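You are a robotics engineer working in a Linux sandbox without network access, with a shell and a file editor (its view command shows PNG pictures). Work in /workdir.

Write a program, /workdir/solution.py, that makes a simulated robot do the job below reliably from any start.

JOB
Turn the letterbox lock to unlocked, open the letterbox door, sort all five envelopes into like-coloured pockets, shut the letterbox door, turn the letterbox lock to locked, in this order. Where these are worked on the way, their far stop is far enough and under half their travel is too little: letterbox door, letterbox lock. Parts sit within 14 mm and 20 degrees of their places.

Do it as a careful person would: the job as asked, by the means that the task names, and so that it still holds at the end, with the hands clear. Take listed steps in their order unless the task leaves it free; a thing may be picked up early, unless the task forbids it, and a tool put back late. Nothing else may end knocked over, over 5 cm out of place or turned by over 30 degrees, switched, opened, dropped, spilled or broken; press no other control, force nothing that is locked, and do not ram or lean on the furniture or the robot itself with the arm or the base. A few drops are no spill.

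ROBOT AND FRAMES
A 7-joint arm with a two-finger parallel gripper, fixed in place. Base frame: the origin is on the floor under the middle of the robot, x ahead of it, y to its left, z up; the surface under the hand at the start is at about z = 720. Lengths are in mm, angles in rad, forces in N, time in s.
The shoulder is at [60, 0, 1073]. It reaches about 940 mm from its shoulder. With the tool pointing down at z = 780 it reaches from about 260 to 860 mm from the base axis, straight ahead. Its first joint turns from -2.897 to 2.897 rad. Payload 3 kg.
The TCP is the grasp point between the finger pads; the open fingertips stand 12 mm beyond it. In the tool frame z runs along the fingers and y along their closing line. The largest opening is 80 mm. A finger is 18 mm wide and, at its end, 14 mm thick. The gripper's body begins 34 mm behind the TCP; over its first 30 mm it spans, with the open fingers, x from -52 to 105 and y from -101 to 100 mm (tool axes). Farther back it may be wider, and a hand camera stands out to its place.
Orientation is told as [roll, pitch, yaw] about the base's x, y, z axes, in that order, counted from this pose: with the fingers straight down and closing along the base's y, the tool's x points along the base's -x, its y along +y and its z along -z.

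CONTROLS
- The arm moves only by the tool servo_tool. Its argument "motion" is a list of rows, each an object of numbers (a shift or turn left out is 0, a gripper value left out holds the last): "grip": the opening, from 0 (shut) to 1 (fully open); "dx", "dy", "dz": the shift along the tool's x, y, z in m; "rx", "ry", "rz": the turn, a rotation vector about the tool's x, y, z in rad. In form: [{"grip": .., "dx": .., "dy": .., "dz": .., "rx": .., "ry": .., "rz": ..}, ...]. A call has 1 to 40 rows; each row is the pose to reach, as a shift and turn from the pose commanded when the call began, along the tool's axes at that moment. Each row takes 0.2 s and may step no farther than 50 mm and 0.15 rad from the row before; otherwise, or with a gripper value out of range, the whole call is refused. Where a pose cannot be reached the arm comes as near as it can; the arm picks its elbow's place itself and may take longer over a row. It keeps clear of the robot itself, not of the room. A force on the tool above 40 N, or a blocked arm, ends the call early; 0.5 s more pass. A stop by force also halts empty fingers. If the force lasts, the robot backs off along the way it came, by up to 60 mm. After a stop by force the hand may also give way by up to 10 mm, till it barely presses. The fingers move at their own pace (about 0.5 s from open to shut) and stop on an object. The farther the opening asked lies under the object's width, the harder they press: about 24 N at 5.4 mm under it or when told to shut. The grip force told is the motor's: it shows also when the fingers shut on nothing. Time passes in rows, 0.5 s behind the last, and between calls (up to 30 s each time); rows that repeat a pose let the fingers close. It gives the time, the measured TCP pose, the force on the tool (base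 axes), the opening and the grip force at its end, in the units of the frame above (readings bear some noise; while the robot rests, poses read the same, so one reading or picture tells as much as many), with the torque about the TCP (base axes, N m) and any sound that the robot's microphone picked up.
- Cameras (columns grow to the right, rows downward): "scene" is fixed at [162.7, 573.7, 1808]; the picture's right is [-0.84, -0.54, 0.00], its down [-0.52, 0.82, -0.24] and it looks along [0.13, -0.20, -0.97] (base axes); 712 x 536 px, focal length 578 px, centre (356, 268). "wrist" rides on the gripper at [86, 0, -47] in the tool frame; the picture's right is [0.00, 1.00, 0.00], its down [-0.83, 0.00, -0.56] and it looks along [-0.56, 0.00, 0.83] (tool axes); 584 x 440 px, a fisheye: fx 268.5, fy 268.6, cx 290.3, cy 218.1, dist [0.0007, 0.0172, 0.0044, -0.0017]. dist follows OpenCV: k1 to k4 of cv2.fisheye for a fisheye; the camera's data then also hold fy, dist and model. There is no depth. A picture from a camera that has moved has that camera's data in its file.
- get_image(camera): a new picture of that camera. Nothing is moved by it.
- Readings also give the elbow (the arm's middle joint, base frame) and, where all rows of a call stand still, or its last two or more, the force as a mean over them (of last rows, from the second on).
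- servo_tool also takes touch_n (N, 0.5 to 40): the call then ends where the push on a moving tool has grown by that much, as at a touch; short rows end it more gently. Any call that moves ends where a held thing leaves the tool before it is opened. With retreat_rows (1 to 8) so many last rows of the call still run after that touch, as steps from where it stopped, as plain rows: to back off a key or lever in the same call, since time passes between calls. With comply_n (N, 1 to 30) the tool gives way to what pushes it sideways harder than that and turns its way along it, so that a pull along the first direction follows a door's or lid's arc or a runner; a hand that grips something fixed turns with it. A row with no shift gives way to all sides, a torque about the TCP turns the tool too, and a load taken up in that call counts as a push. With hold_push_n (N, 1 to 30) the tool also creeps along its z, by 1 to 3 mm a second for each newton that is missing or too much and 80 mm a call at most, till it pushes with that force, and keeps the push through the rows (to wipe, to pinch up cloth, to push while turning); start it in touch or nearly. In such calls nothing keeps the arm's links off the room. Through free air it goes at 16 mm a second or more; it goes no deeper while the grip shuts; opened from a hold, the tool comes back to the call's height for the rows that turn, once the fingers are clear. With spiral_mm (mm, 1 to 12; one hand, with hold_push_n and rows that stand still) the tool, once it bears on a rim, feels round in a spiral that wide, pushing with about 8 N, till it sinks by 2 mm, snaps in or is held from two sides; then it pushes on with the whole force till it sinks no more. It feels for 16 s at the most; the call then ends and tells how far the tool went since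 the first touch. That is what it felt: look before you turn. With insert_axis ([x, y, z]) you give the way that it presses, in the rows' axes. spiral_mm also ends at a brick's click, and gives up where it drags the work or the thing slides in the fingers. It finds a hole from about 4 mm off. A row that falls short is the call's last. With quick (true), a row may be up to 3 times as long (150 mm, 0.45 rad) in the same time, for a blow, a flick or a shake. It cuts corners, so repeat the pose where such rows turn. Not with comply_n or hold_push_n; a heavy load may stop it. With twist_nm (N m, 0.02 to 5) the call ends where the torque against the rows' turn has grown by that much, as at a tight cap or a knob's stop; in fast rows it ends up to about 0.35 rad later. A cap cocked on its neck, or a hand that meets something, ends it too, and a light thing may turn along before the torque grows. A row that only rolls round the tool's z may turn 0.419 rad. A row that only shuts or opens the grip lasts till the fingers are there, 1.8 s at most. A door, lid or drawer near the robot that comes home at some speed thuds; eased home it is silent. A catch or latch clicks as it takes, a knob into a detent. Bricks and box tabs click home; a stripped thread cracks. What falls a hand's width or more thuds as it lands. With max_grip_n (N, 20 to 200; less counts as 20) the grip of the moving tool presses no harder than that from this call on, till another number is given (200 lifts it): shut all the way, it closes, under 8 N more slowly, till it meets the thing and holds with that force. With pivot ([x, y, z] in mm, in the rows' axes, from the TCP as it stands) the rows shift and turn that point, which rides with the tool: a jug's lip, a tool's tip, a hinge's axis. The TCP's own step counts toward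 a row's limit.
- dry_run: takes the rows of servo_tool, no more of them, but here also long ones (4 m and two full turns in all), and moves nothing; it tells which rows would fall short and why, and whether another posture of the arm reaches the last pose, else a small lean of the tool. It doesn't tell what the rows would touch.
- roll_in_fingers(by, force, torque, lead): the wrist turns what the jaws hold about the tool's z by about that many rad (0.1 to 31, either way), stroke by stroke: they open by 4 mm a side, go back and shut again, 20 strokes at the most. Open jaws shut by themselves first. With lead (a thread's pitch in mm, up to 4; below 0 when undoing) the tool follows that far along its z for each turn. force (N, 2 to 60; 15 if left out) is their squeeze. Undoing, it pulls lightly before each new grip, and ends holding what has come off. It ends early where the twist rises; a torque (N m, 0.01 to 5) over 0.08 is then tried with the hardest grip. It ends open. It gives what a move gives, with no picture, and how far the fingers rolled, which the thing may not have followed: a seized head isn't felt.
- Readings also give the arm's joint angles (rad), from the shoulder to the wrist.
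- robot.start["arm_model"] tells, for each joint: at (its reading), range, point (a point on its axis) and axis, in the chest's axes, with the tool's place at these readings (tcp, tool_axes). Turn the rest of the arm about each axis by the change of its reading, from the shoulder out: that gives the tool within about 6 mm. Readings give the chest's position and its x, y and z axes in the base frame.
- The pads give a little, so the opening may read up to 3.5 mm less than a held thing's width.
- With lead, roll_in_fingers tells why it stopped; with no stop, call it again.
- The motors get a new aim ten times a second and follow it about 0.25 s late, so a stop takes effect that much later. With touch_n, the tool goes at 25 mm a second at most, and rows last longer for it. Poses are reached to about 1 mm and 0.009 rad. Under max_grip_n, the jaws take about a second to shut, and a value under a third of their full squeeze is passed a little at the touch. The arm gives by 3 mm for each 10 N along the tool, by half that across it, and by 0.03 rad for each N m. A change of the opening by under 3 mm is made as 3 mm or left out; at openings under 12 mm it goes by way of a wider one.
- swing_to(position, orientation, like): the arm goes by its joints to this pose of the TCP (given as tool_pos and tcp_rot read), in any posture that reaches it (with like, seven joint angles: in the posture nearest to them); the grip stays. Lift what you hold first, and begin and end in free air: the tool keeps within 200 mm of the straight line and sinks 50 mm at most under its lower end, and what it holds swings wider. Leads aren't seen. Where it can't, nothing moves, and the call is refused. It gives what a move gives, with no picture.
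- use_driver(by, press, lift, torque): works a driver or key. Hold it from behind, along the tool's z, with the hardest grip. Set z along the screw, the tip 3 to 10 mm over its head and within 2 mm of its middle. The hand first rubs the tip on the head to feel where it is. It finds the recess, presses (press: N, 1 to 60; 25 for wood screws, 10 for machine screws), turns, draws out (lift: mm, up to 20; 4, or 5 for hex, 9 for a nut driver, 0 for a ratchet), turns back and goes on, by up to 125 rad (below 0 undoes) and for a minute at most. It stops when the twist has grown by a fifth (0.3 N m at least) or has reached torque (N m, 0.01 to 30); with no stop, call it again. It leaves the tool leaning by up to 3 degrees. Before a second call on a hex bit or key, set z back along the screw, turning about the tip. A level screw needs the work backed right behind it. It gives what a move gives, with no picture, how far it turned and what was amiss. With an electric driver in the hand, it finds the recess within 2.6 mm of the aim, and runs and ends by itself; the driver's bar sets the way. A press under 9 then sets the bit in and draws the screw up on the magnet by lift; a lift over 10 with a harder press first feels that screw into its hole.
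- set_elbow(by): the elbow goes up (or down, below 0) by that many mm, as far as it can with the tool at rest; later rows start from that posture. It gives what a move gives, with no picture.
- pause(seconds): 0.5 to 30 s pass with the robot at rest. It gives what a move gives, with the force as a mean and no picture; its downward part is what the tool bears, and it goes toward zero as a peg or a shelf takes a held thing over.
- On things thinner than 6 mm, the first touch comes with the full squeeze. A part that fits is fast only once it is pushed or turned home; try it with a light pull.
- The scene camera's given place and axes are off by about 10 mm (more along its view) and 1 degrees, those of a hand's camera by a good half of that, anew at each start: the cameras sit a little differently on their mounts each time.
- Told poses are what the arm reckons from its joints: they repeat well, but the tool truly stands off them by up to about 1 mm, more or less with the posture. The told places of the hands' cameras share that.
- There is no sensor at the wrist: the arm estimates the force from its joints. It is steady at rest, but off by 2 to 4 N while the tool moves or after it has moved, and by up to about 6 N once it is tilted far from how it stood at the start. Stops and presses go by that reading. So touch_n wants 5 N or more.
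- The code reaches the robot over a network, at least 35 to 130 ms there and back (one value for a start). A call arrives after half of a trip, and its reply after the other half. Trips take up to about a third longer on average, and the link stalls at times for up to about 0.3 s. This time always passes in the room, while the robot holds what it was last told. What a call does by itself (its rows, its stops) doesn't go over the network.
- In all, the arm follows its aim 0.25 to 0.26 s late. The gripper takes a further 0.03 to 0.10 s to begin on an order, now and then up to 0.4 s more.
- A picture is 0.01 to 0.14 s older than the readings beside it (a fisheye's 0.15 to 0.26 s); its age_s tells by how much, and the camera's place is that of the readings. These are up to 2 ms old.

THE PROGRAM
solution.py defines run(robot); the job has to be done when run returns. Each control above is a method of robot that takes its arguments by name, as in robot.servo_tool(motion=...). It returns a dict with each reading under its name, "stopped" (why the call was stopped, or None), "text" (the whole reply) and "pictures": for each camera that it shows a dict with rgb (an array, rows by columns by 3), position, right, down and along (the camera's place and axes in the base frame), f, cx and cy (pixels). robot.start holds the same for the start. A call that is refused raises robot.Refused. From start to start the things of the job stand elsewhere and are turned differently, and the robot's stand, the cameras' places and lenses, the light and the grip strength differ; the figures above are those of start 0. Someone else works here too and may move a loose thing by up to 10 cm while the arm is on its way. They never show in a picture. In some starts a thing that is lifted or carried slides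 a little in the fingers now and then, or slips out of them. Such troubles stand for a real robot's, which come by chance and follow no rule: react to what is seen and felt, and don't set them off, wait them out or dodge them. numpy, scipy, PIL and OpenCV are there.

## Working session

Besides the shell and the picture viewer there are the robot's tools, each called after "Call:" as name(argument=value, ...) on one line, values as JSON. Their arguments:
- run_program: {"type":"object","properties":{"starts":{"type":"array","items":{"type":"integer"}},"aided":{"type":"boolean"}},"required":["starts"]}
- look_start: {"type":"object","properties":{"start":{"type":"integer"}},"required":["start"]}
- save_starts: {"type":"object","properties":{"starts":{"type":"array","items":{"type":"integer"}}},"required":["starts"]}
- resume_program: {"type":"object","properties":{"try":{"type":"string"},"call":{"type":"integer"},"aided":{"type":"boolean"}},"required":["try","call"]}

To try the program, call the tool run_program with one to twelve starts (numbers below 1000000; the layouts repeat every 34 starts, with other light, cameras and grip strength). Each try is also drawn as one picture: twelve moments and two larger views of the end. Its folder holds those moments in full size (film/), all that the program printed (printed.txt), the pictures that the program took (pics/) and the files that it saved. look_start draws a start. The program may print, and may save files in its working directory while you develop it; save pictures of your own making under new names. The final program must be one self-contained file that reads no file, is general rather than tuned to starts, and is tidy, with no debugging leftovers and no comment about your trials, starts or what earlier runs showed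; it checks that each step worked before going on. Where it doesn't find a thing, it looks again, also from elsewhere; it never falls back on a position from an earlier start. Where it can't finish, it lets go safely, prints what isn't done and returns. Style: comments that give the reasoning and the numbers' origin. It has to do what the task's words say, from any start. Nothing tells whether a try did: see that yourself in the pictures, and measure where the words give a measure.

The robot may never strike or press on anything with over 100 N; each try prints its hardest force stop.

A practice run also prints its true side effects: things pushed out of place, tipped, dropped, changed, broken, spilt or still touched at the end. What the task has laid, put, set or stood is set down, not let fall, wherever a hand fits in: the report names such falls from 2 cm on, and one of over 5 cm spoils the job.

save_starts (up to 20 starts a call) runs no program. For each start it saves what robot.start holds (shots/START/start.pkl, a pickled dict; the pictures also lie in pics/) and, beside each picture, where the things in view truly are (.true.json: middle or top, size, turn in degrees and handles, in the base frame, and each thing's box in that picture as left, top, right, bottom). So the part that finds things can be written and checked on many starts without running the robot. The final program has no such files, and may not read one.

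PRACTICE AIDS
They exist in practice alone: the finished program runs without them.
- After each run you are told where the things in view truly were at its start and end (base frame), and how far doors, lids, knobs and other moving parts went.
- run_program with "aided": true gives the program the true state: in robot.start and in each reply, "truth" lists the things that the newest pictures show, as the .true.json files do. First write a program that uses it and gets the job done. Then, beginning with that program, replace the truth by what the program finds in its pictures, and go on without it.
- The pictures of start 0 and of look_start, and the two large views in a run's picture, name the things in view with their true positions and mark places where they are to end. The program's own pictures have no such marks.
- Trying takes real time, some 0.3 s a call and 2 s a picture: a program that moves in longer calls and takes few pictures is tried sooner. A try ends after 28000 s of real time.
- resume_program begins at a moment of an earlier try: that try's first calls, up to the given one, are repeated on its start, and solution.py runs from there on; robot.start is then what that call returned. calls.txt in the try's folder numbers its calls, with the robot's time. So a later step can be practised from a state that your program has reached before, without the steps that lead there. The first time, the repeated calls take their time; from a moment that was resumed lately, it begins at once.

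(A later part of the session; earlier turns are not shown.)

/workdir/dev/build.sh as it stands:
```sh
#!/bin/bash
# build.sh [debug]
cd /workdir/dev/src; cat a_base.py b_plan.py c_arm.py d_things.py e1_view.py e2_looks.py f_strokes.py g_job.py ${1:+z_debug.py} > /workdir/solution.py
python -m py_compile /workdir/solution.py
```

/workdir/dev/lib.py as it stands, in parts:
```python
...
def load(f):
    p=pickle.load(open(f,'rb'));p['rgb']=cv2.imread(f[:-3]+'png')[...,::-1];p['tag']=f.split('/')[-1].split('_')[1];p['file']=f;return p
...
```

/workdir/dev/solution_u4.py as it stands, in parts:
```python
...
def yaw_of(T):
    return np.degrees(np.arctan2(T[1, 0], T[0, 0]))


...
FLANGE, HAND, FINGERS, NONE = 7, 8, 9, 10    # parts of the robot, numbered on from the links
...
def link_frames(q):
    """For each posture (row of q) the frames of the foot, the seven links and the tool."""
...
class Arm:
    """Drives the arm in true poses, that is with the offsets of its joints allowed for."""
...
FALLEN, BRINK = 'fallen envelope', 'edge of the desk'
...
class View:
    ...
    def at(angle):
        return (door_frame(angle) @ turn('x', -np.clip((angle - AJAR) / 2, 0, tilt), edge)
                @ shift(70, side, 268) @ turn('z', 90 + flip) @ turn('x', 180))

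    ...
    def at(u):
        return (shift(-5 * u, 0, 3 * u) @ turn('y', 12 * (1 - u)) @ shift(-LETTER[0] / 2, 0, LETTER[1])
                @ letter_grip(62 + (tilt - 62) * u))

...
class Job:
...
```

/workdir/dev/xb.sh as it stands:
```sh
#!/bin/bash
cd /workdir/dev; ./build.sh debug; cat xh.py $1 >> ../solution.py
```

Call:
run_program(starts=[134,135,136,137,138,139,140,141,143,144,145,146])

```text
start 134: the program ran to its end; ended at 674 s after 390 calls; force stops 0; side effects: none; picture: runs/069_start134/film.png
truly, at the start (base frame, mm): letterbox door middle [677.0, 275.0, 858.0], turned to 0.0 degrees (shut 0.0, open 112.0); sorting rack middle [697.0, -77.0, 776.0], turned 162.0 degrees; red envelope middle [437.0, -80.0, 781.0], turned -66.0 degrees; purple envelope middle [379.0, -106.0, 781.0], turned -66.0 degrees; orange envelope middle [466.0, -67.0, 781.0], turned -66.0 degrees; teal envelope middle [408.0, -93.0, 781.0], turned -66.0 degrees; black key middle [645.0, 224.0, 863.0], turned -24.0 degrees; letter stand middle [419.0, -88.0, 738.0], turned -66.0 degrees; letterbox middle [717.0, 257.0, 866.0], turned -114.0 degrees
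truly, at the end (base frame, mm): letterbox lock middle [658.0, 215.0, 863.0], turned to 2.6 degrees (shut 0.0, open 90.0); letterbox door middle [680.0, 278.0, 858.0], turned to 0.0 degrees (shut 0.0, open 112.0); sorting rack middle [697.0, -77.0, 776.0], turned 162.0 degrees; brown envelope middle [718.0, -21.0, 791.0], turned 162.0 degrees; red envelope middle [706.0, -52.0, 796.0], turned 162.0 degrees; purple envelope middle [698.0, -83.0, 806.0], turned 162.0 degrees; orange envelope middle [692.0, -115.0, 816.0], turned 162.0 degrees; teal envelope middle [678.0, -144.0, 826.0], turned 162.0 degrees; black key middle [647.0, 228.0, 863.0], turned -24.0 degrees; letterbox middle [720.0, 260.0, 866.0], turned -115.0 degrees
truly, parts that move: letterbox door turns from 0 (shut) to 112 (open) degrees: 0 at the start, 0 to 112 on the way, 0 at the end; letterbox lock turns from 0 (shut) to 90 (open) degrees: 0 at the start, 0 to 87.3 on the way, 2.6 at the end

start 135: the program ran to its end; ended at 720 s after 420 calls; force stops 0; side effects: none; picture: runs/069_start135/film.png
truly, at the start (base frame, mm): letterbox door middle [675.0, 241.0, 858.0], turned to 0.0 degrees (shut 0.0, open 112.0); sorting rack middle [780.0, -116.0, 776.0], turned 83.0 degrees; red envelope middle [485.0, -109.0, 781.0], turned -67.0 degrees; purple envelope middle [426.0, -134.0, 781.0], turned -67.0 degrees; orange envelope middle [515.0, -97.0, 781.0], turned -67.0 degrees; teal envelope middle [456.0, -121.0, 781.0], turned -67.0 degrees; letter stand middle [467.0, -116.0, 738.0], turned -67.0 degrees; rubber stamp middle [635.0, -315.0, 759.0], turned -102.0 degrees
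truly, at the end (base frame, mm): letterbox lock middle [644.0, 177.0, 863.0], turned to 0.3 degrees (shut 0.0, open 90.0); letterbox door middle [673.0, 238.0, 858.0], turned to 0.0 degrees (shut 0.0, open 112.0); sorting rack middle [780.0, -116.0, 776.0], turned 83.0 degrees; brown envelope middle [828.0, -125.0, 791.0], turned 83.0 degrees; red envelope middle [798.0, -115.0, 796.0], turned -97.0 degrees; purple envelope middle [765.0, -117.0, 806.0], turned 83.0 degrees; orange envelope middle [733.0, -115.0, 816.0], turned 83.0 degrees; teal envelope middle [702.0, -111.0, 826.0], turned 83.0 degrees; black key middle [635.0, 192.0, 863.0], turned -31.0 degrees; letterbox middle [711.0, 215.0, 866.0], turned -121.0 degrees
truly, parts that move: letterbox door turns from 0 (shut) to 112 (open) degrees: 0 at the start, 0 to 110 on the way, 0 at the end; letterbox lock turns from 0 (shut) to 90 (open) degrees: 0 at the start, 0 to 90 on the way, 0.3 at the end; letter scale tare button slides from 0 (shut) to 2 (open) mm: -0 at the start, -0 to -0 on the way, -0 at the end

start 136: the program ran to its end; ended at 754 s after 437 calls; force stops 0; side effects: none; picture: runs/069_start136/film.png
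truly, at the start (base frame, mm): letterbox door middle [344.0, 609.0, 858.0], turned to 0.0 degrees (shut 0.0, open 112.0); sorting rack middle [605.0, 412.0, 776.0], turned 56.0 degrees; red envelope middle [371.0, 281.0, 781.0], turned -50.0 degrees; purple envelope middle [322.0, 240.0, 781.0], turned -50.0 degrees; orange envelope middle [396.0, 302.0, 781.0], turned -50.0 degrees; teal envelope middle [347.0, 261.0, 781.0], turned -50.0 degrees; letter stand middle [357.0, 269.0, 738.0], turned -50.0 degrees; black key middle [358.0, 551.0, 863.0], turned 23.0 degrees; rubber stamp middle [672.0, 156.0, 759.0], turned -57.0 degrees; letterbox middle [385.0, 626.0, 866.0], turned -67.0 degrees
truly, at the end (base frame, mm): letterbox lock middle [374.0, 553.0, 863.0], turned to 1.7 degrees (shut 0.0, open 90.0); letterbox door middle [343.0, 613.0, 858.0], turned to 0.1 degrees (shut 0.0, open 112.0); sorting rack middle [605.0, 412.0, 776.0], turned 56.0 degrees; brown envelope middle [656.0, 380.0, 791.0], turned 56.0 degrees; red envelope middle [628.0, 397.0, 796.0], turned 56.0 degrees; purple envelope middle [600.0, 414.0, 806.0], turned 56.0 degrees; orange envelope middle [578.0, 438.0, 816.0], turned -124.0 degrees; teal envelope middle [548.0, 451.0, 826.0], turned -124.0 degrees; black key middle [356.0, 554.0, 863.0], turned 23.0 degrees; letterbox middle [385.0, 629.0, 866.0], turned -69.0 degrees; letter stand middle [357.0, 270.0, 738.0], turned -49.0 degrees
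truly, parts that move: letterbox door turns from 0 (shut) to 112 (open) degrees: 0 at the start, 0 to 112 on the way, 0.1 at the end; letterbox lock turns from 0 (shut) to 90 (open) degrees: 0 at the start, 0 to 88.4 on the way, 1.7 at the end

start 137: the program ran to its end; ended at 837 s after 468 calls; force stops 0; side effects: stamp tipped; pen was pushed out of place; stamp was pushed out of place; pink letter was pushed out of place; ink pad was pushed out of place; pencil was pushed out of place; picture: runs/069_start137/film.png
truly, at the start (base frame, mm): letterbox door middle [346.0, 665.0, 858.0], turned to 0.0 degrees (shut 0.0, open 112.0); sorting rack middle [624.0, 547.0, 776.0], turned 74.0 degrees; red envelope middle [516.0, 308.0, 781.0], turned -56.0 degrees; purple envelope middle [463.0, 273.0, 781.0], turned -56.0 degrees; orange envelope middle [543.0, 326.0, 781.0], turned -56.0 degrees; teal envelope middle [489.0, 290.0, 781.0], turned -56.0 degrees; letter stand middle [500.0, 297.0, 738.0], turned -56.0 degrees
truly, at the end (base frame, mm): letterbox lock middle [399.0, 631.0, 863.0], turned to 1.0 degrees (shut 0.0, open 90.0); letterbox door middle [344.0, 670.0, 858.0], turned to 0.0 degrees (shut 0.0, open 112.0); sorting rack middle [624.0, 547.0, 776.0], turned 74.0 degrees; brown envelope middle [681.0, 529.0, 791.0], turned 74.0 degrees; red envelope middle [650.0, 540.0, 796.0], turned 74.0 degrees; purple envelope middle [619.0, 548.0, 806.0], turned 74.0 degrees; orange envelope middle [589.0, 558.0, 816.0], turned -106.0 degrees; teal envelope middle [558.0, 566.0, 826.0], turned -106.0 degrees; black key middle [382.0, 624.0, 863.0], turned 48.0 degrees; letterbox middle [374.0, 703.0, 866.0], turned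 -42.0 degrees; letter stand middle [500.0, 297.0, 738.0], turned -57.0 degrees
truly, parts that move: letterbox door turns from 0 (shut) to 112 (open) degrees: 0 at the start, 0 to 112 on the way, 0 at the end; letterbox lock turns from 0 (shut) to 90 (open) degrees: 0 at the start, 0 to 88.9 on the way, 1 at the end; letter scale tare button slides from 0 (shut) to 2 (open) mm: -0 at the start, -0 to -0 on the way, -0 at the end

start 138: the program ran to its end; ended at 709 s after 425 calls; force stops 0; side effects: none; picture: runs/069_start138/film.png
truly, at the start (base frame, mm): letterbox door middle [315.0, 694.0, 858.0], turned to 0.0 degrees (shut 0.0, open 112.0); sorting rack middle [555.0, 555.0, 776.0], turned 23.0 degrees; red envelope middle [368.0, 416.0, 781.0], turned -56.0 degrees; purple envelope middle [315.0, 380.0, 781.0], turned -56.0 degrees; orange envelope middle [394.0, 434.0, 781.0], turned -56.0 degrees; teal envelope middle [341.0, 398.0, 781.0], turned -56.0 degrees
truly, at the end (base frame, mm): letterbox lock middle [366.0, 644.0, 863.0], turned to 0.5 degrees (shut 0.0, open 90.0); letterbox door middle [319.0, 693.0, 858.0], turned to 0.0 degrees (shut 0.0, open 112.0); sorting rack middle [555.0, 555.0, 776.0], turned 23.0 degrees; brown envelope middle [580.0, 500.0, 791.0], turned 23.0 degrees; red envelope middle [569.0, 531.0, 796.0], turned 23.0 degrees; purple envelope middle [553.0, 559.0, 807.0], turned -157.0 degrees; orange envelope middle [546.0, 591.0, 816.0], turned -157.0 degrees; teal envelope middle [529.0, 619.0, 826.0], turned 23.0 degrees; black key middle [348.0, 641.0, 863.0], turned 38.0 degrees; letterbox middle [354.0, 720.0, 866.0], turned -52.0 degrees; letter stand middle [353.0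, 406.0, 738.0], turned -55.0 degrees
truly, parts that move: letterbox door turns from 0 (shut) to 112 (open) degrees: 0 at the start, 0 to 112 on the way, 0 at the end; letterbox lock turns from 0 (shut) to 90 (open) degrees: 0 at the start, 0 to 89.7 on the way, 0.5 at the end

start 139: the program ran to its end; ended at 733 s after 430 calls; force stops 0; side effects: none; picture: runs/069_start139/film.png
truly, at the start (base frame, mm): letterbox door middle [382.0, 552.0, 858.0], turned to 0.0 degrees (shut 0.0, open 112.0); sorting rack middle [594.0, 335.0, 776.0], turned 137.0 degrees; red envelope middle [559.0, 106.0, 781.0], turned -54.0 degrees; purple envelope middle [508.0, 69.0, 781.0], turned -54.0 degrees; orange envelope middle [585.0, 125.0, 781.0], turned -54.0 degrees; teal envelope middle [534.0, 87.0, 781.0], turned -54.0 degrees; letter stand middle [544.0, 95.0, 738.0], turned -54.0 degrees; rubber stamp middle [742.0, 85.0, 759.0], turned -57.0 degrees; black key middle [425.0, 511.0, 863.0], turned 56.0 degrees
truly, at the end (base frame, mm): letterbox lock middle [433.0, 526.0, 863.0], turned to 0.7 degrees (shut 0.0, open 90.0); letterbox door middle [374.0, 559.0, 858.0], turned to 0.1 degrees (shut 0.0, open 112.0); sorting rack middle [594.0, 335.0, 776.0], turned 137.0 degrees; brown envelope middle [634.0, 379.0, 791.0], turned -43.0 degrees; red envelope middle [608.0, 358.0, 796.0], turned 137.0 degrees; purple envelope middle [587.0, 333.0, 806.0], turned -43.0 degrees; orange envelope middle [565.0, 311.0, 816.0], turned -43.0 degrees; teal envelope middle [543.0, 287.0, 826.0], turned -43.0 degrees; black key middle [417.0, 518.0, 863.0], turned 54.0 degrees; letterbox middle [401.0, 595.0, 866.0], turned -36.0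 degrees
truly, parts that move: letterbox door turns from 0 (shut) to 112 (open) degrees: 0 at the start, 0 to 112 on the way, 0.1 at the end; letterbox lock turns from 0 (shut) to 90 (open) degrees: 0 at the start, 0 to 89.3 on the way, 0.7 at the end

start 140: the program ran to its end; ended at 728 s after 425 calls; force stops 0; side effects: none; picture: runs/069_start140/film.png
truly, at the start (base frame, mm): letterbox door middle [323.0, 701.0, 858.0], turned to 0.0 degrees (shut 0.0, open 112.0); sorting rack middle [560.0, 536.0, 776.0], turned 46.0 degrees; brown envelope middle [375.0, 713.0, 832.0], turned -158.0 degrees; red envelope middle [351.0, 354.0, 781.0], turned -41.0 degrees; purple envelope middle [309.0, 306.0, 781.0], turned -41.0 degrees; orange envelope middle [372.0, 379.0, 781.0], turned -41.0 degrees; teal envelope middle [330.0, 330.0, 781.0], turned -41.0 degrees; black key middle [337.0, 643.0, 863.0], turned 22.0 degrees; letterbox middle [365.0, 717.0, 866.0], turned -68.0 degrees; letter stand middle [339.0, 340.0, 738.0], turned -41.0 degrees
truly, at the end (base frame, mm): letterbox lock middle [355.0, 647.0, 863.0], turned to 2.0 degrees (shut 0.0, open 90.0); letterbox door middle [325.0, 708.0, 858.0], turned to 0.0 degrees (shut 0.0, open 112.0); sorting rack middle [560.0, 536.0, 776.0], turned 46.0 degrees; brown envelope middle [603.0, 494.0, 791.0], turned 46.0 degrees; red envelope middle [582.0, 520.0, 796.0], turned 46.0 degrees; purple envelope middle [558.0, 542.0, 806.0], turned -134.0 degrees; orange envelope middle [538.0, 567.0, 816.0], turned -134.0 degrees; teal envelope middle [514.0, 588.0, 826.0], turned -134.0 degrees; black key middle [337.0, 649.0, 863.0], turned 19.0 degrees; letterbox middle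 [367.0, 723.0, 866.0], turned -70.0 degrees; letter stand middle [340.0, 341.0, 738.0], turned -41.0 degrees
truly, parts that move: letterbox door turns from 0 (shut) to 112 (open) degrees: 0 at the start, 0 to 112 on the way, 0 at the end; letterbox lock turns from 0 (shut) to 90 (open) degrees: 0 at the start, 0 to 87.2 on the way, 2 at the end; letter scale tare button slides from 0 (shut) to 2 (open) mm: -0 at the start, -0 to -0 on the way, -0 at the end

start 141: the program ran to its end; ended at 657 s after 388 calls; force stops 0; side effects: none; picture: runs/069_start141/film.png
truly, at the start (base frame, mm): letterbox door middle [415.0, 624.0, 858.0], turned to 0.0 degrees (shut 0.0, open 112.0); sorting rack middle [643.0, 410.0, 776.0], turned -9.0 degrees; red envelope middle [470.0, 215.0, 781.0], turned -54.0 degrees; purple envelope middle [418.0, 178.0, 781.0], turned -54.0 degrees; orange envelope middle [496.0, 234.0, 781.0], turned -54.0 degrees; teal envelope middle [444.0, 196.0, 781.0], turned -54.0 degrees; black key middle [418.0, 565.0, 863.0], turned 11.0 degrees; letterbox middle [459.0, 633.0, 866.0], turned -79.0 degrees
truly, at the end (base frame, mm): letterbox lock middle [435.0, 559.0, 863.0], turned to 0.8 degrees (shut 0.0, open 90.0); letterbox door middle [416.0, 624.0, 858.0], turned to 0.1 degrees (shut 0.0, open 112.0); sorting rack middle [643.0, 410.0, 776.0], turned -9.0 degrees; brown envelope middle [634.0, 350.0, 791.0], turned -9.0 degrees; red envelope middle [642.0, 383.0, 796.0], turned -9.0 degrees; purple envelope middle [642.0, 415.0, 806.0], turned -9.0 degrees; orange envelope middle [647.0, 447.0, 816.0], turned -9.0 degrees; teal envelope middle [657.0, 478.0, 826.0], turned -9.0 degrees;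 black key middle [418.0, 565.0, 863.0], turned 11.0 degrees; letterbox middle [460.0, 632.0, 866.0], turned -80.0 degrees
truly, parts that move: letterbox door turns from 0 (shut) to 112 (open) degrees: 0 at the start, 0 to 112 on the way, 0.1 at the end; letterbox lock turns from 0 (shut) to 90 (open) degrees: 0 at the start, 0 to 89 on the way, 0.8 at the end

start 143: the program ran to its end; ended at 776 s after 443 calls; force stops 0; side effects: none; picture: runs/069_start143/film.png
truly, at the start (base frame, mm): letterbox door middle [310.0, 549.0, 858.0], turned to 0.0 degrees (shut 0.0, open 112.0); sorting rack middle [563.0, 357.0, 776.0], turned 130.0 degrees; red envelope middle [413.0, 240.0, 781.0], turned -54.0 degrees; purple envelope middle [361.0, 202.0, 781.0], turned -54.0 degrees; orange envelope middle [439.0, 259.0, 781.0], turned -54.0 degrees; teal envelope middle [387.0, 221.0, 781.0], turned -54.0 degrees; letter stand middle [397.0, 229.0, 738.0], turned -54.0 degrees; rubber stamp middle [707.0, 120.0, 759.0], turned -57.0 degrees
truly, at the end (base frame, mm): letterbox lock middle [350.0, 498.0, 863.0], turned to 0.8 degrees (shut 0.0, open 90.0); letterbox door middle [309.0, 552.0, 858.0], turned to 0.0 degrees (shut 0.0, open 112.0); sorting rack middle [563.0, 357.0, 776.0], turned 130.0 degrees; brown envelope middle [609.0, 396.0, 791.0], turned 130.0 degrees; red envelope middle [582.0, 376.0, 796.0], turned 130.0 degrees; purple envelope middle [559.0, 354.0, 806.0], turned 130.0 degrees; orange envelope middle [532.0, 335.0, 817.0], turned -50.0 degrees; teal envelope middle [508.0, 315.0, 827.0], turned -50.0 degrees; black key middle [332.0, 497.0, 863.0], turned 31.0 degrees; letterbox middle [347.0,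 575.0, 866.0], turned -59.0 degrees; letter stand middle [399.0, 230.0, 738.0], turned -54.0 degrees
truly, parts that move: letterbox door turns from 0 (shut) to 112 (open) degrees: 0 at the start, 0 to 112 on the way, 0 at the end; letterbox lock turns from 0 (shut) to 90 (open) degrees: 0 at the start, 0 to 89.2 on the way, 0.8 at the end

start 144: the program ran to its end; ended at 720 s after 426 calls; force stops 0; side effects: none; picture: runs/069_start144/film.png
truly, at the start (base frame, mm): letterbox door middle [260.0, 529.0, 858.0], turned to 0.0 degrees (shut 0.0, open 112.0); sorting rack middle [561.0, 373.0, 776.0], turned -62.0 degrees; brown envelope middle [291.0, 572.0, 832.0], turned -117.0 degrees; red envelope middle [426.0, 196.0, 781.0], turned -70.0 degrees; purple envelope middle [366.0, 174.0, 781.0], turned -70.0 degrees; orange envelope middle [456.0, 207.0, 781.0], turned -70.0 degrees; teal envelope middle [396.0, 185.0, 781.0], turned -70.0 degrees; black key middle [308.0, 495.0, 863.0], turned 63.0 degrees; letterbox middle [281.0, 569.0, 866.0], turned -27.0 degrees; letter stand middle [408.0, 189.0, 738.0], turned -70.0 degrees
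truly, at the end (base frame, mm): letterbox lock middle [330.0, 509.0, 863.0], turned to 0.9 degrees (shut 0.0, open 90.0); letterbox door middle [267.0, 531.0, 858.0], turned to 0.1 degrees (shut 0.0, open 112.0); sorting rack middle [561.0, 374.0, 776.0], turned -62.0 degrees; brown envelope middle [506.0, 349.0, 791.0], turned -62.0 degrees; red envelope middle [537.0, 362.0, 796.0], turned -62.0 degrees; purple envelope middle [564.0, 379.0, 806.0], turned -62.0 degrees; orange envelope middle [593.0, 393.0, 816.0], turned -62.0 degrees; teal envelope middle [624.0, 403.0, 826.0], turned -62.0 degrees; black key middle [316.0, 498.0, 863.0], turned 65.0 degrees; letterbox middle [285.0, 571.0, 866.0], turned -25.0 degrees; letter stand middle [409.0, 190.0, 738.0], turned -71.0 degrees
truly, parts that move: letterbox door turns from 0 (shut) to 112 (open) degrees: 0 at the start, 0 to 112 on the way, 0.1 at the end; letterbox lock turns from 0 (shut) to 90 (open) degrees: 0 at the start, 0 to 88.9 on the way, 0.9 at the end; letter scale tare button slides from 0 (shut) to 2 (open) mm: -0 at the start, -0 to -0 on the way, -0 at the end

start 145: the program ran to its end; ended at 771 s after 436 calls; force stops 0; side effects: none; picture: runs/069_start145/film.png
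truly, at the start (base frame, mm): letterbox door middle [391.0, 613.0, 858.0], turned to 0.0 degrees (shut 0.0, open 112.0); sorting rack middle [686.0, 496.0, 776.0], turned 120.0 degrees; brown envelope middle [420.0, 657.0, 832.0], turned -115.0 degrees; red envelope middle [480.0, 264.0, 781.0], turned -71.0 degrees; purple envelope middle [419.0, 243.0, 781.0], turned -71.0 degrees; orange envelope middle [510.0, 275.0, 781.0], turned -71.0 degrees; teal envelope middle [450.0, 254.0, 781.0], turned -71.0 degrees; black key middle [441.0, 581.0, 863.0], turned 65.0 degrees; letterbox middle [409.0, 654.0, 866.0], turned -25.0 degrees; letter stand middle [462.0, 258.0, 738.0], turned -71.0 degrees
truly, at the end (base frame, mm): letterbox lock middle [458.0, 594.0, 863.0], turned to 0.9 degrees (shut 0.0, open 90.0); letterbox door middle [393.0, 614.0, 858.0], turned to 0.1 degrees (shut 0.0, open 112.0); sorting rack middle [686.0, 496.0, 776.0], turned 120.0 degrees; brown envelope middle [729.0, 518.0, 791.0], turned 120.0 degrees; red envelope middle [699.0, 508.0, 796.0], turned 120.0 degrees; purple envelope middle [674.0, 487.0, 806.0], turned 120.0 degrees; orange envelope middle [644.0, 475.0, 816.0], turned 120.0 degrees; teal envelope middle [618.0, 458.0, 826.0], turned 120.0 degrees; black key middle [444.0, 583.0, 863.0], turned 66.0 degrees; letterbox middle [411.0, 655.0, 866.0], turned -23.0 degrees; letter stand middle [464.0, 259.0, 738.0], turned -71.0 degrees
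truly, parts that move: letterbox door turns from 0 (shut) to 112 (open) degrees: 0 at the start, 0 to 112 on the way, 0.1 at the end; letterbox lock turns from 0 (shut) to 90 (open) degrees: 0 at the start, 0 to 89.6 on the way, 0.9 at the end; letter scale tare button slides from 0 (shut) to 2 (open) mm: -0 at the start, -0 to -0 on the way, -0 at the end

start 146: the program ran to its end; ended at 698 s after 406 calls; force stops 0; side effects: none; picture: runs/069_start146/film.png
truly, at the start (base frame, mm): letterbox lock middle [479.0, 475.0, 863.0], turned to 0.0 degrees (shut 0.0, open 90.0); letterbox door middle [416.0, 499.0, 858.0], turned to 0.0 degrees (shut 0.0, open 112.0); sorting rack middle [659.0, 374.0, 776.0], turned -128.0 degrees; red envelope middle [469.0, 211.0, 781.0], turned -61.0 degrees; purple envelope middle [413.0, 180.0, 781.0], turned -61.0 degrees; orange envelope middle [497.0, 227.0, 781.0], turned -61.0 degrees; teal envelope middle [441.0, 196.0, 781.0], turned -61.0 degrees; black key middle [465.0, 464.0, 863.0], turned 62.0 degrees; letterbox middle [437.0, 539.0, 866.0], turned -28.0 degrees; letter stand middle [452.0, 202.0, 738.0], turned -61.0 degrees
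truly, at the end (base frame, mm): letterbox lock middle [483.0, 477.0, 863.0], turned to 1.9 degrees (shut 0.0, open 90.0); letterbox door middle [420.0, 501.0, 858.0], turned to 0.2 degrees (shut 0.0, open 112.0); sorting rack middle [659.0, 374.0, 776.0], turned -128.0 degrees; brown envelope middle [610.0, 409.0, 791.0], turned 52.0 degrees; red envelope middle [638.0, 391.0, 796.0], turned -128.0 degrees; purple envelope middle [665.0, 373.0, 806.0], turned -128.0 degrees; orange envelope middle [688.0, 350.0, 816.0], turned 52.0 degrees; teal envelope middle [715.0, 334.0, 826.0], turned -128.0 degrees; black key middle [468.0, 467.0, 863.0], turned 62.0 degrees; letterbox middle [440.0, 541.0, 866.0], turned -27.0 degrees; letter stand middle [454.0, 203.0, 738.0], turned -60.0 degrees
truly, parts that move: letterbox lock turns from 0 (shut) to 90 (open) degrees: 0 at the start, 0 to 87.3 on the way, 1.9 at the end; letterbox door turns from 0 (shut) to 112 (open) degrees: 0 at the start, 0 to 112 on the way, 0.2 at the end
```

View /workdir/runs/069_start137/film.png

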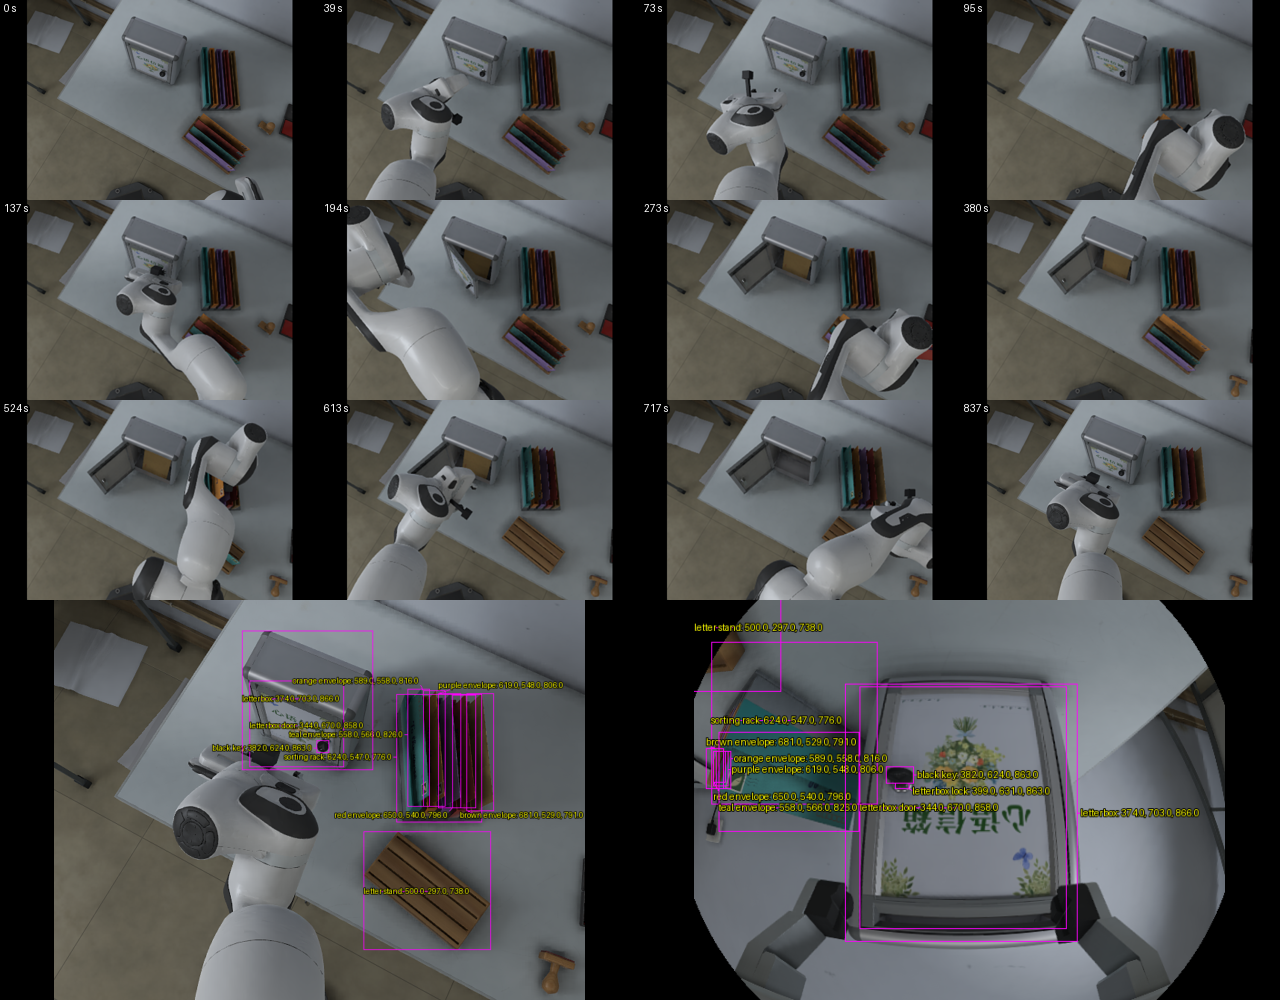

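```bash
cd /workdir; cd runs/069_start137; ls; ls film pics | head -100; cat printed.txt; wc -l calls.txt; head -5 calls.txt | cut -c1-250
```

```text
calls.txt
film
film.png
pics
printed.txt
solution.py
film:
00_0s.png
01_39s.png
02_73s.png
03_95s.png
04_137s.png
05_194s.png
06_273s.png
07_380s.png
08_524s.png
09_613s.png
10_717s.png
11_837s.png

pics:
000_scene.json
000_scene.png
000_wrist.json
000_wrist.png
004_wrist.json
004_wrist.png
008_wrist.json
008_wrist.png
017_wrist.json
017_wrist.png
024_wrist.json
024_wrist.png
033_wrist.json
033_wrist.png
036_wrist.json
036_wrist.png
041_wrist.json
041_wrist.png
046_wrist.json
046_wrist.png
059_wrist.json
059_wrist.png
067_wrist.json
067_wrist.png
076_wrist.json
076_wrist.png
082_wrist.json
082_wrist.png
091_wrist.json
091_wrist.png
105_wrist.json
105_wrist.png
118_wrist.json
118_wrist.png
123_wrist.json
123_wrist.png
127_wrist.json
127_wrist.png
138_wrist.json
138_wrist.png
167_wrist.json
167_wrist.png
175_wrist.json
175_wrist.png
180_wrist.json
180_wrist.png
198_wrist.json
198_wrist.png
203_wrist.json
203_wrist.png
206_wrist.json
206_wrist.png
214_wrist.json
214_wrist.png
222_wrist.json
222_wrist.png
227_wrist.json
227_wrist.png
241_wrist.json
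241_wrist.png
252_wrist.json
252_wrist.png
267_wrist.json
267_wrist.png
277_wrist.json
277_wrist.png
283_wrist.json
283_wrist.png
287_wrist.json
287_wrist.png
302_wrist.json
302_wrist.png
317_wrist.json
317_wrist.png
322_wrist.json
322_wrist.png
327_wrist.json
327_wrist.png
339_wrist.json
339_wrist.png
350_wrist.json
350_wrist.png
355_wrist.json
355_wrist.png
359_wrist.json
468 calls.txt
1 1.6 s servo_tool
2 3.3 s swing_to
3 4.6 s pause
4 4.7 s get_image
5 8.6 s swing_to
```

```bash
cd /workdir/runs/069_start137; awk '$2>235 && $2<420' calls.txt | awk '{printf "%s:%s:%s ", $1,$2,$4}'; echo; cd /workdir/dev; python - <<'E'
import cv2,json,glob,numpy as np
ims=[]
for n in (167,175,180,198,203,206,214,222,227):
    f=f'/workdir/runs/069_start137/pics/{n:03d}_wrist';j=json.load(open(f+'.json'));im=cv2.imread(f+'.png');print(n,j['position'],np.round(j['along'],2))
    cv2.putText(im,str(n),(5,25),0,.9,(0,255,255),2);ims.append(im)
o=np.vstack([np.hstack(ims[i:i+3]) for i in (0,3,6)]);cv2.imwrite('m1.png',cv2.resize(o,None,fx=.8,fy=.8,interpolation=cv2.INTER_AREA))
E
```

```text
141:236.1:swing_to 142:237.5:swing_to 143:238.8:pause 144:238.9:get_image 145:243.1:servo_tool 146:244.7:swing_to 147:246.0:pause 148:246.1:get_image 149:249.5:servo_tool 150:251.3:servo_tool 151:252.9:servo_tool 152:254.3:servo_tool 153:255.9:servo_tool 154:258.6:servo_tool 155:260.4:servo_tool 156:262.5:swing_to 157:263.7:swing_to 158:265.2:swing_to 159:266.8:servo_tool 160:268.6:servo_tool 161:270.0:swing_to 162:271.4:swing_to 163:272.7:pause 164:272.8:get_image 165:274.6:swing_to 166:276.0:swing_to 167:277.3:swing_to 168:278.6:pause 169:278.7:get_image 170:281.5:swing_to 171:282.8:pause 172:282.9:get_image 173:285.1:swing_to 174:287.4:swing_to 175:288.9:swing_to 176:290.4:swing_to 177:291.9:swing_to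 178:293.2:pause 179:293.3:get_image 180:295.2:servo_tool 181:296.9:swing_to 182:299.2:swing_to 183:300.8:swing_to 184:302.5:swing_to 185:303.8:pause 186:303.9:get_image 187:306.1:swing_to 188:308.0:swing_to 189:310.5:swing_to 190:311.8:pause 191:311.9:get_image 192:317.7:servo_tool 193:319.6:swing_to 194:321.5:swing_to 195:323.4:swing_to 196:330.3:servo_tool 197:338.9:servo_tool 198:340.1:servo_tool 199:342.9:servo_tool 200:344.7:servo_tool 201:346.2:swing_to 202:347.4:pause 203:347.5:get_image 204:350.2:servo_tool 205:351.5:swing_to 206:352.7:swing_to 207:360.3:servo_tool 208:364.1:servo_tool 209:366.9:servo_tool 210:368.6:servo_tool 211:370.2:swing_to 212:371.4:pause 213:371.5:get_image 214:373.8:servo_tool 215:375.4:swing_to 216:376.8:swing_to 217:378.3:swing_to 218:379.8:swing_to 219:390.4:servo_tool 220:392.2:servo_tool 221:397.0:servo_tool 222:399.3:swing_to 223:401.0:swing_to 224:402.7:swing_to 225:404.0:pause 226:404.1:get_image 227:406.3:servo_tool 228:409.9:servo_tool 229:412.5:servo_tool 230:414.1:servo_tool 231:415.9:servo_tool 232:417.4:servo_tool 233:419.1:servo_tool 
167 [206.7, 493.9, 948.5] [ 0.63  0.72 -0.31]
175 [561.8, 200.3, 1047.4] [-0.31  0.47 -0.83]
180 [554.7, 287.8, 1016.4] [-0.37  0.43 -0.82]
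198 [562.8, 203.9, 1047.2] [-0.31  0.47 -0.83]
203 [389.4, 273.9, 1262.2] [-0.33 -0.23 -0.91]
206 [473.8, 43.6, 1261.4] [-0.41 -0.04 -0.91]
214 [195.1, 233.4, 1219.5] [ 0.51  0.6  -0.61]
222 [899.0, 135.9, 1047.2] [-0.49  0.28 -0.83]
227 [389.5, 274.0, 1261.9] [-0.34 -0.23 -0.91]
```

View /workdir/dev/m1.png

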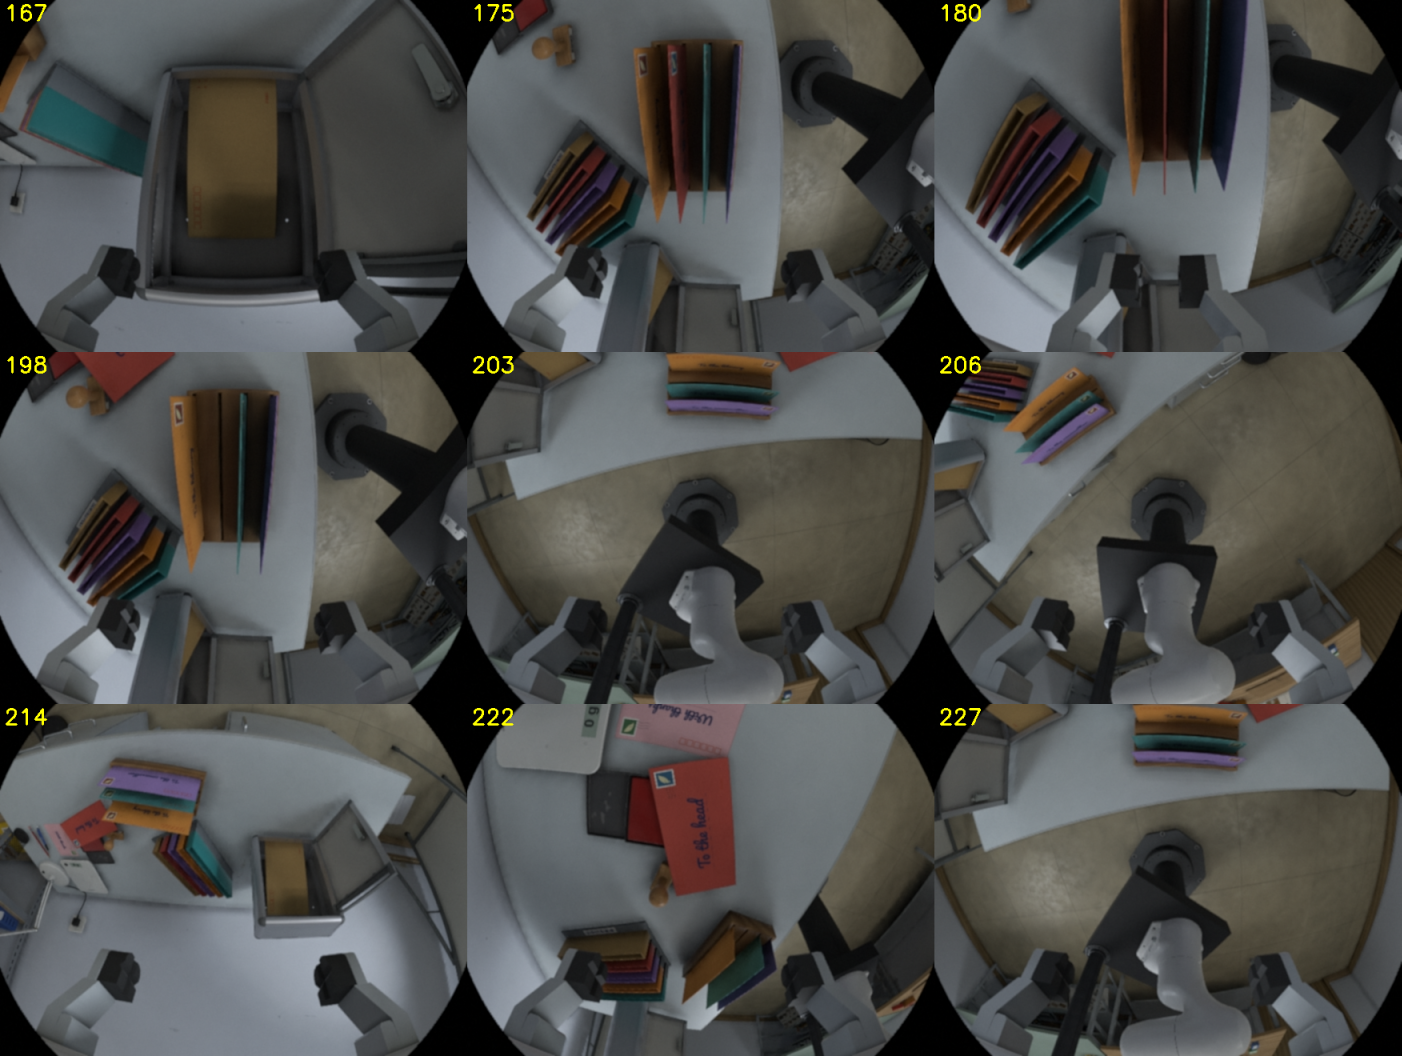

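```bash
cd /workdir/dev; cat > xo.py <<'E'

# ---- practice only: where the desk's small things are after each stroke
def odd(): return {k:(v['centre'],v.get('tilt')) for k,v in TRUTH.items() if any(w in k for w in('stamp','ink','pink','pen','scale'))}
_dg=Job.drag
def dg(s,*a):
    log('  odd before',odd(),'brink',s.at[BRINK][:2,3],yaw_of(s.at[BRINK]))
    try: return _dg(s,*a)
    finally: s.robot.get_image(camera='scene');log('  odd after',odd())
Job.drag=dg
_sw2=Arm.swing
def sw2(s,q):
    if len(s.load): log('  swing',link_frames(q)[0,HAND][:3,3],q)
    return _sw2(s,q)
Arm.swing=sw2
E
./xb.sh xo.py
```

```text
(no output)
```

Call:
run_program(starts=[137], aided=true)

```text
start 137: the program ran to its end; ended at 721 s after 416 calls; force stops 0; side effects: none; picture: runs/070_start137/film.png
truly, at the start (base frame, mm): letterbox door middle [346.0, 665.0, 858.0], turned to 0.0 degrees (shut 0.0, open 112.0); sorting rack middle [624.0, 547.0, 776.0], turned 74.0 degrees; red envelope middle [516.0, 308.0, 781.0], turned -56.0 degrees; purple envelope middle [463.0, 273.0, 781.0], turned -56.0 degrees; orange envelope middle [543.0, 326.0, 781.0], turned -56.0 degrees; teal envelope middle [489.0, 290.0, 781.0], turned -56.0 degrees; letter stand middle [500.0, 297.0, 738.0], turned -56.0 degrees
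truly, at the end (base frame, mm): letterbox lock middle [397.0, 631.0, 863.0], turned to 0.8 degrees (shut 0.0, open 90.0); letterbox door middle [343.0, 670.0, 858.0], turned to 0.1 degrees (shut 0.0, open 112.0); sorting rack middle [624.0, 547.0, 776.0], turned 74.0 degrees; brown envelope middle [682.0, 532.0, 791.0], turned 74.0 degrees; red envelope middle [651.0, 543.0, 796.0], turned 74.0 degrees; purple envelope middle [619.0, 548.0, 806.0], turned 74.0 degrees; orange envelope middle [589.0, 558.0, 816.0], turned -106.0 degrees; teal envelope middle [558.0, 567.0, 826.0], turned -106.0 degrees; black key middle [381.0, 624.0, 863.0], turned 50.0 degrees; letterbox middle [372.0, 703.0, 866.0], turned -41.0 degrees; letter stand middle [501.0, 298.0, 738.0], turned -56.0 degrees
truly, parts that move: letterbox door turns from 0 (shut) to 112 (open) degrees: 0 at the start, 0 to 112 on the way, 0.1 at the end; letterbox lock turns from 0 (shut) to 90 (open) degrees: 0 at the start, 0 to 89.1 on the way, 0.8 at the end
```

```bash
cd /workdir/dev; grep -n -E "^look|swing|way" ../runs/070_start137/log.txt | sed -n '18,75p' | cut -c1-170
```

```text
48:look v17_opendoor-seekey t174 op80.0 box[375.0, 699.0, 866.0] -41.0 0 door 30.5 lock 89.1
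53:  enter open_door.swing_door 0
54:look v18_opendoor-swingdoor-seeopendoor-viewsof t225 op79.8 box[374.0, 699.0, 866.0] -41.0 0 door 112.0 lock 89.1
57:  swing_door t225 op79.8 box[374.0, 699.0, 866.0] -41.0 0 door 112.0 lock 89.1
59:look v19_deliver-takecard-locate-viewsof t238 op79.8 box[374.0, 699.0, 866.0] -41.0 0 door 112.0 lock 89.1
62:look v20_deliver-takecard t245 op15.3 box[374.0, 699.0, 866.0] -41.0 0 door 112.0 lock 89.1
69:  way red 3.3 (0, (0, -7, 0))
70:  swing [ 532.7  450.3 1037.8] [ 0.8  0.4  0.1  1.6 -0.4  1.2 -2. ]
71:  swing [ 604.3  463.4 1149.1] [ 0.6  0.6  0.5  1.  -0.8  1.7 -2.5]
72:  swing [ 573.6  521.8 1017.1] [ 0.3  0.9  1.   1.1 -1.   1.6 -3. ]
73:  swing [ 571.2  549.2 1029.4] [ 0.1  1.2  1.5  1.2 -1.3  1.5 -3.4]
74:  swing [652.8 491.4 972.7] [ 0.2  1.3  1.4  0.8 -1.2  1.7 -3.4]
76:look v21_deliver-place t270 op1.6 box[374.0, 699.0, 866.0] -41.0 0 door 112.0 lock 89.1
78:look v22_deliver-inpocket-viewsof t296 op79.6 box[374.0, 699.0, 866.0] -41.0 0 door 112.0 lock 89.1
81:look v23_deliver-takecard-locate-viewsof t303 op79.6 box[374.0, 699.0, 866.0] -41.0 0 door 112.0 lock 89.1
84:look v24_deliver-takecard t311 op15.1 box[374.0, 699.0, 866.0] -41.0 0 door 112.0 lock 89.1
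89:  way purple 3.0 (0, (0, -7, 0))
90:  swing [470.7 348.5 963.3] [ 0.4  0.2  0.4  2.2 -0.2  0.9 -2. ]
91:  swing [518.5 378.9 977.9] [ 0.2  0.4  0.6  1.9 -0.5  1.1 -2.5]
92:  swing [ 585.7  385.1 1011.9] [ 0.1  0.5  0.8  1.6 -0.7  1.3 -3. ]
93:  swing [ 671.8  343.5 1060.5] [-0.1  0.7  1.   1.4 -0.9  1.5 -3.5]
94:  swing [622.2 500.1 982.7] [ 0.1  1.2  1.2  1.  -0.9  1.5 -3.4]
96:look v25_deliver-place t336 op1.6 box[374.0, 699.0, 866.0] -41.0 0 door 112.0 lock 89.1
98:look v26_deliver-inpocket-viewsof t360 op79.6 box[374.0, 699.0, 866.0] -41.0 0 door 112.0 lock 89.1
101:look v27_deliver-takecard-locate-viewsof t367 op79.6 box[374.0, 699.0, 866.0] -41.0 0 door 112.0 lock 89.1
104:look v28_deliver-takecard t373 op14.7 box[374.0, 699.0, 866.0] -41.0 0 door 112.0 lock 89.1
107:  way orange 2.9 (0, (180, -7, 0))
108:  swing [577.8 443.3 990.8] [ 0.5  0.5  0.2  1.5  0.   1.2 -1.1]
109:  swing [ 572.6  524.9 1007.8] [ 0.6  0.9  0.2  0.9  0.1  1.6 -0.6]
110:  swing [605.3 552.2 992.7] [ 0.7  1.   0.   0.7  0.1  1.5 -0.5]
112:look v29_deliver-place t395 op1.6 box[374.0, 699.0, 866.0] -41.0 0 door 112.0 lock 89.1
114:look v30_deliver-inpocket-viewsof t412 op79.6 box[374.0, 699.0, 866.0] -41.0 0 door 112.0 lock 89.1
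117:look v31_deliver-takecard-locate-viewsof t420 op79.6 box[374.0, 699.0, 866.0] -41.0 0 door 112.0 lock 89.1
120:look v32_deliver-takecard t425 op15.3 box[374.0, 699.0, 866.0] -41.0 0 door 112.0 lock 89.1
123:  way teal 3.3 (0, (180, -7, 0))
124:  swing [548.1 389.4 988.8] [ 0.6  0.3  0.1  1.9  0.   1.  -1.2]
125:  swing [ 577.9  482.  1002. ] [ 0.7  0.6  0.1  1.4  0.1  1.2 -0.9]
126:  swing [ 572.6  561.7 1002.7] [ 0.8  0.8  0.   1.   0.1  1.4 -0.5]
128:look v33_deliver-place t446 op1.6 box[374.0, 699.0, 866.0] -41.0 0 door 112.0 lock 89.1
130:  swing [ 615.2  518.1 1100. ] [ 0.7  0.8  0.   0.8 -0.   1.6 -0.5]
131:look v34_deliver-place-locate-viewsof t449 op1.6 box[374.0, 699.0, 866.0] -41.0 0 door 112.0 lock 89.1
133:  way teal 3.4 (0, (180, -7, 0))
134:  swing [ 573.7  561.  1002.7] [ 0.8  0.8  0.   1.   0.1  1.4 -0.5]
136:look v35_deliver-inpocket-viewsof t469 op80.0 box[374.0, 699.0, 866.0] -41.0 0 door 112.0 lock 89.1
139:look v36_deliver-takeletter-locate-viewsof t480 op80.0 box[374.0, 699.0, 866.0] -41.0 0 door 112.0 lock 89.1
145:look v37_deliver-takeletter t495 op80.0 box[374.0, 699.0, 866.0] -41.0 0 door 112.0 lock 89.1
147:look v38_deliver-takeletter t515 op80.0 box[371.0, 700.0, 866.0] -42.0 0 door 111.4 lock 89.1
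148:look v39_deliver-takeletter-locate-viewsof t521 op80.0 box[371.0, 700.0, 866.0] -42.0 0 door 111.4 lock 89.1
154:look v40_deliver-takeletter t526 op80.0 box[371.0, 700.0, 866.0] -42.0 0 door 111.4 lock 89.1
158:  way brown 3.5 (3, (0, -12.5, 0))
159:  swing [ 270.8  435.3 1113.8] [-0.9  0.8  2.2  2.5 -0.9  0.9 -0.8]
160:  swing [ 407.   384.  1215.2] [-1.1  1.1  2.1  2.4 -1.   0.7 -0.3]
161:  swing [ 538.9  252.7 1292.2] [-1.3  1.3  2.   2.3 -1.   0.6  0.1]
162:  swing [ 560.3  357.8 1135.5] [-1.   0.8  1.8  2.2 -1.1  0.7 -0.2]
163:  swing [ 598.7  392.5 1129.9] [-0.6  0.4  1.5  2.  -1.5  0.9 -0.3]
164:  swing [ 479.4  419.  1049.7] [-0.1  0.2  1.2  2.1 -1.2  1.1 -0.6]
165:  swing [ 368.6  392.4 1038.6] [ 0.3  0.   0.9  2.2 -0.9  1.3 -0.9]
166:look v41_deliver-steepengrip t558 op0.2 box[371.0, 700.0, 866.0] -42.0 0 door 111.4 lock 89.1
```

```bash
cd /workdir/dev; python mkres2.py "j.untaken.remove('red');j.in_rack=[];j.arm.grip(12);print(j.attempt(j.sort,'red'))" 070_start137:20; cat xo.py xa.py > xc.py; ./xb.sh xc.py
```

```text
(no output)
```

Call:
resume_program(try="069_start137", call=160, aided=true)

```text
start 137: the program ran to its end; ended at 463 s after 105 calls; force stops 0; side effects: stamp tipped; stamp was pushed out of place; ink pad was pushed out of place; pen was pushed out of place; picture: runs/071_start137/film.png
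truly, at the start (base frame, mm): letterbox door middle [346.0, 665.0, 858.0], turned to 0.0 degrees (shut 0.0, open 112.0); sorting rack middle [624.0, 547.0, 776.0], turned 74.0 degrees; red envelope middle [516.0, 308.0, 781.0], turned -56.0 degrees; purple envelope middle [463.0, 273.0, 781.0], turned -56.0 degrees; orange envelope middle [543.0, 326.0, 781.0], turned -56.0 degrees; teal envelope middle [489.0, 290.0, 781.0], turned -56.0 degrees; letter stand middle [500.0, 297.0, 738.0], turned -56.0 degrees
truly, at the end (base frame, mm): letterbox lock middle [153.0, 652.0, 855.0], turned to 88.9 degrees (shut 0.0, open 90.0); letterbox door middle [203.0, 684.0, 858.0], turned to 112.0 degrees (shut 0.0, open 112.0); sorting rack middle [624.0, 547.0, 776.0], turned 74.0 degrees; brown envelope middle [385.0, 699.0, 832.0], turned -132.0 degrees; red envelope middle [650.0, 539.0, 796.0], turned -106.0 degrees; purple envelope middle [463.0, 273.0, 781.0], turned -56.0 degrees; orange envelope middle [543.0, 326.0, 781.0], turned -56.0 degrees; teal envelope middle [489.0, 290.0, 781.0], turned -56.0 degrees; letterbox middle [374.0, 699.0, 866.0], turned -42.0 degrees; letter stand middle [500.0, 297.0, 738.0], turned -56.0 degrees; rubber stamp middle [682.0, 178.0, 736.0], turned -20.0 degrees
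truly, parts that move: letterbox door turns from 0 (shut) to 112 (open) degrees: 0 at the start, 0 to 112 on the way, 112 at the end; letterbox lock turns from 0 (shut) to 90 (open) degrees: 88.9 at the start, 88.9 to 88.9 on the way, 88.9 at the end; letter scale tare button slides from 0 (shut) to 2 (open) mm: -0 at the start, -0 to -0 on the way, -0 at the end; top drawer slides from 0 (shut) to 380 (open) mm: 0 at the start, 0 to 0 on the way, 0 at the end; middle drawer slides from 0 (shut) to 380 (open) mm: 0 at the start, 0 to 0 on the way, 0 at the end
None
```

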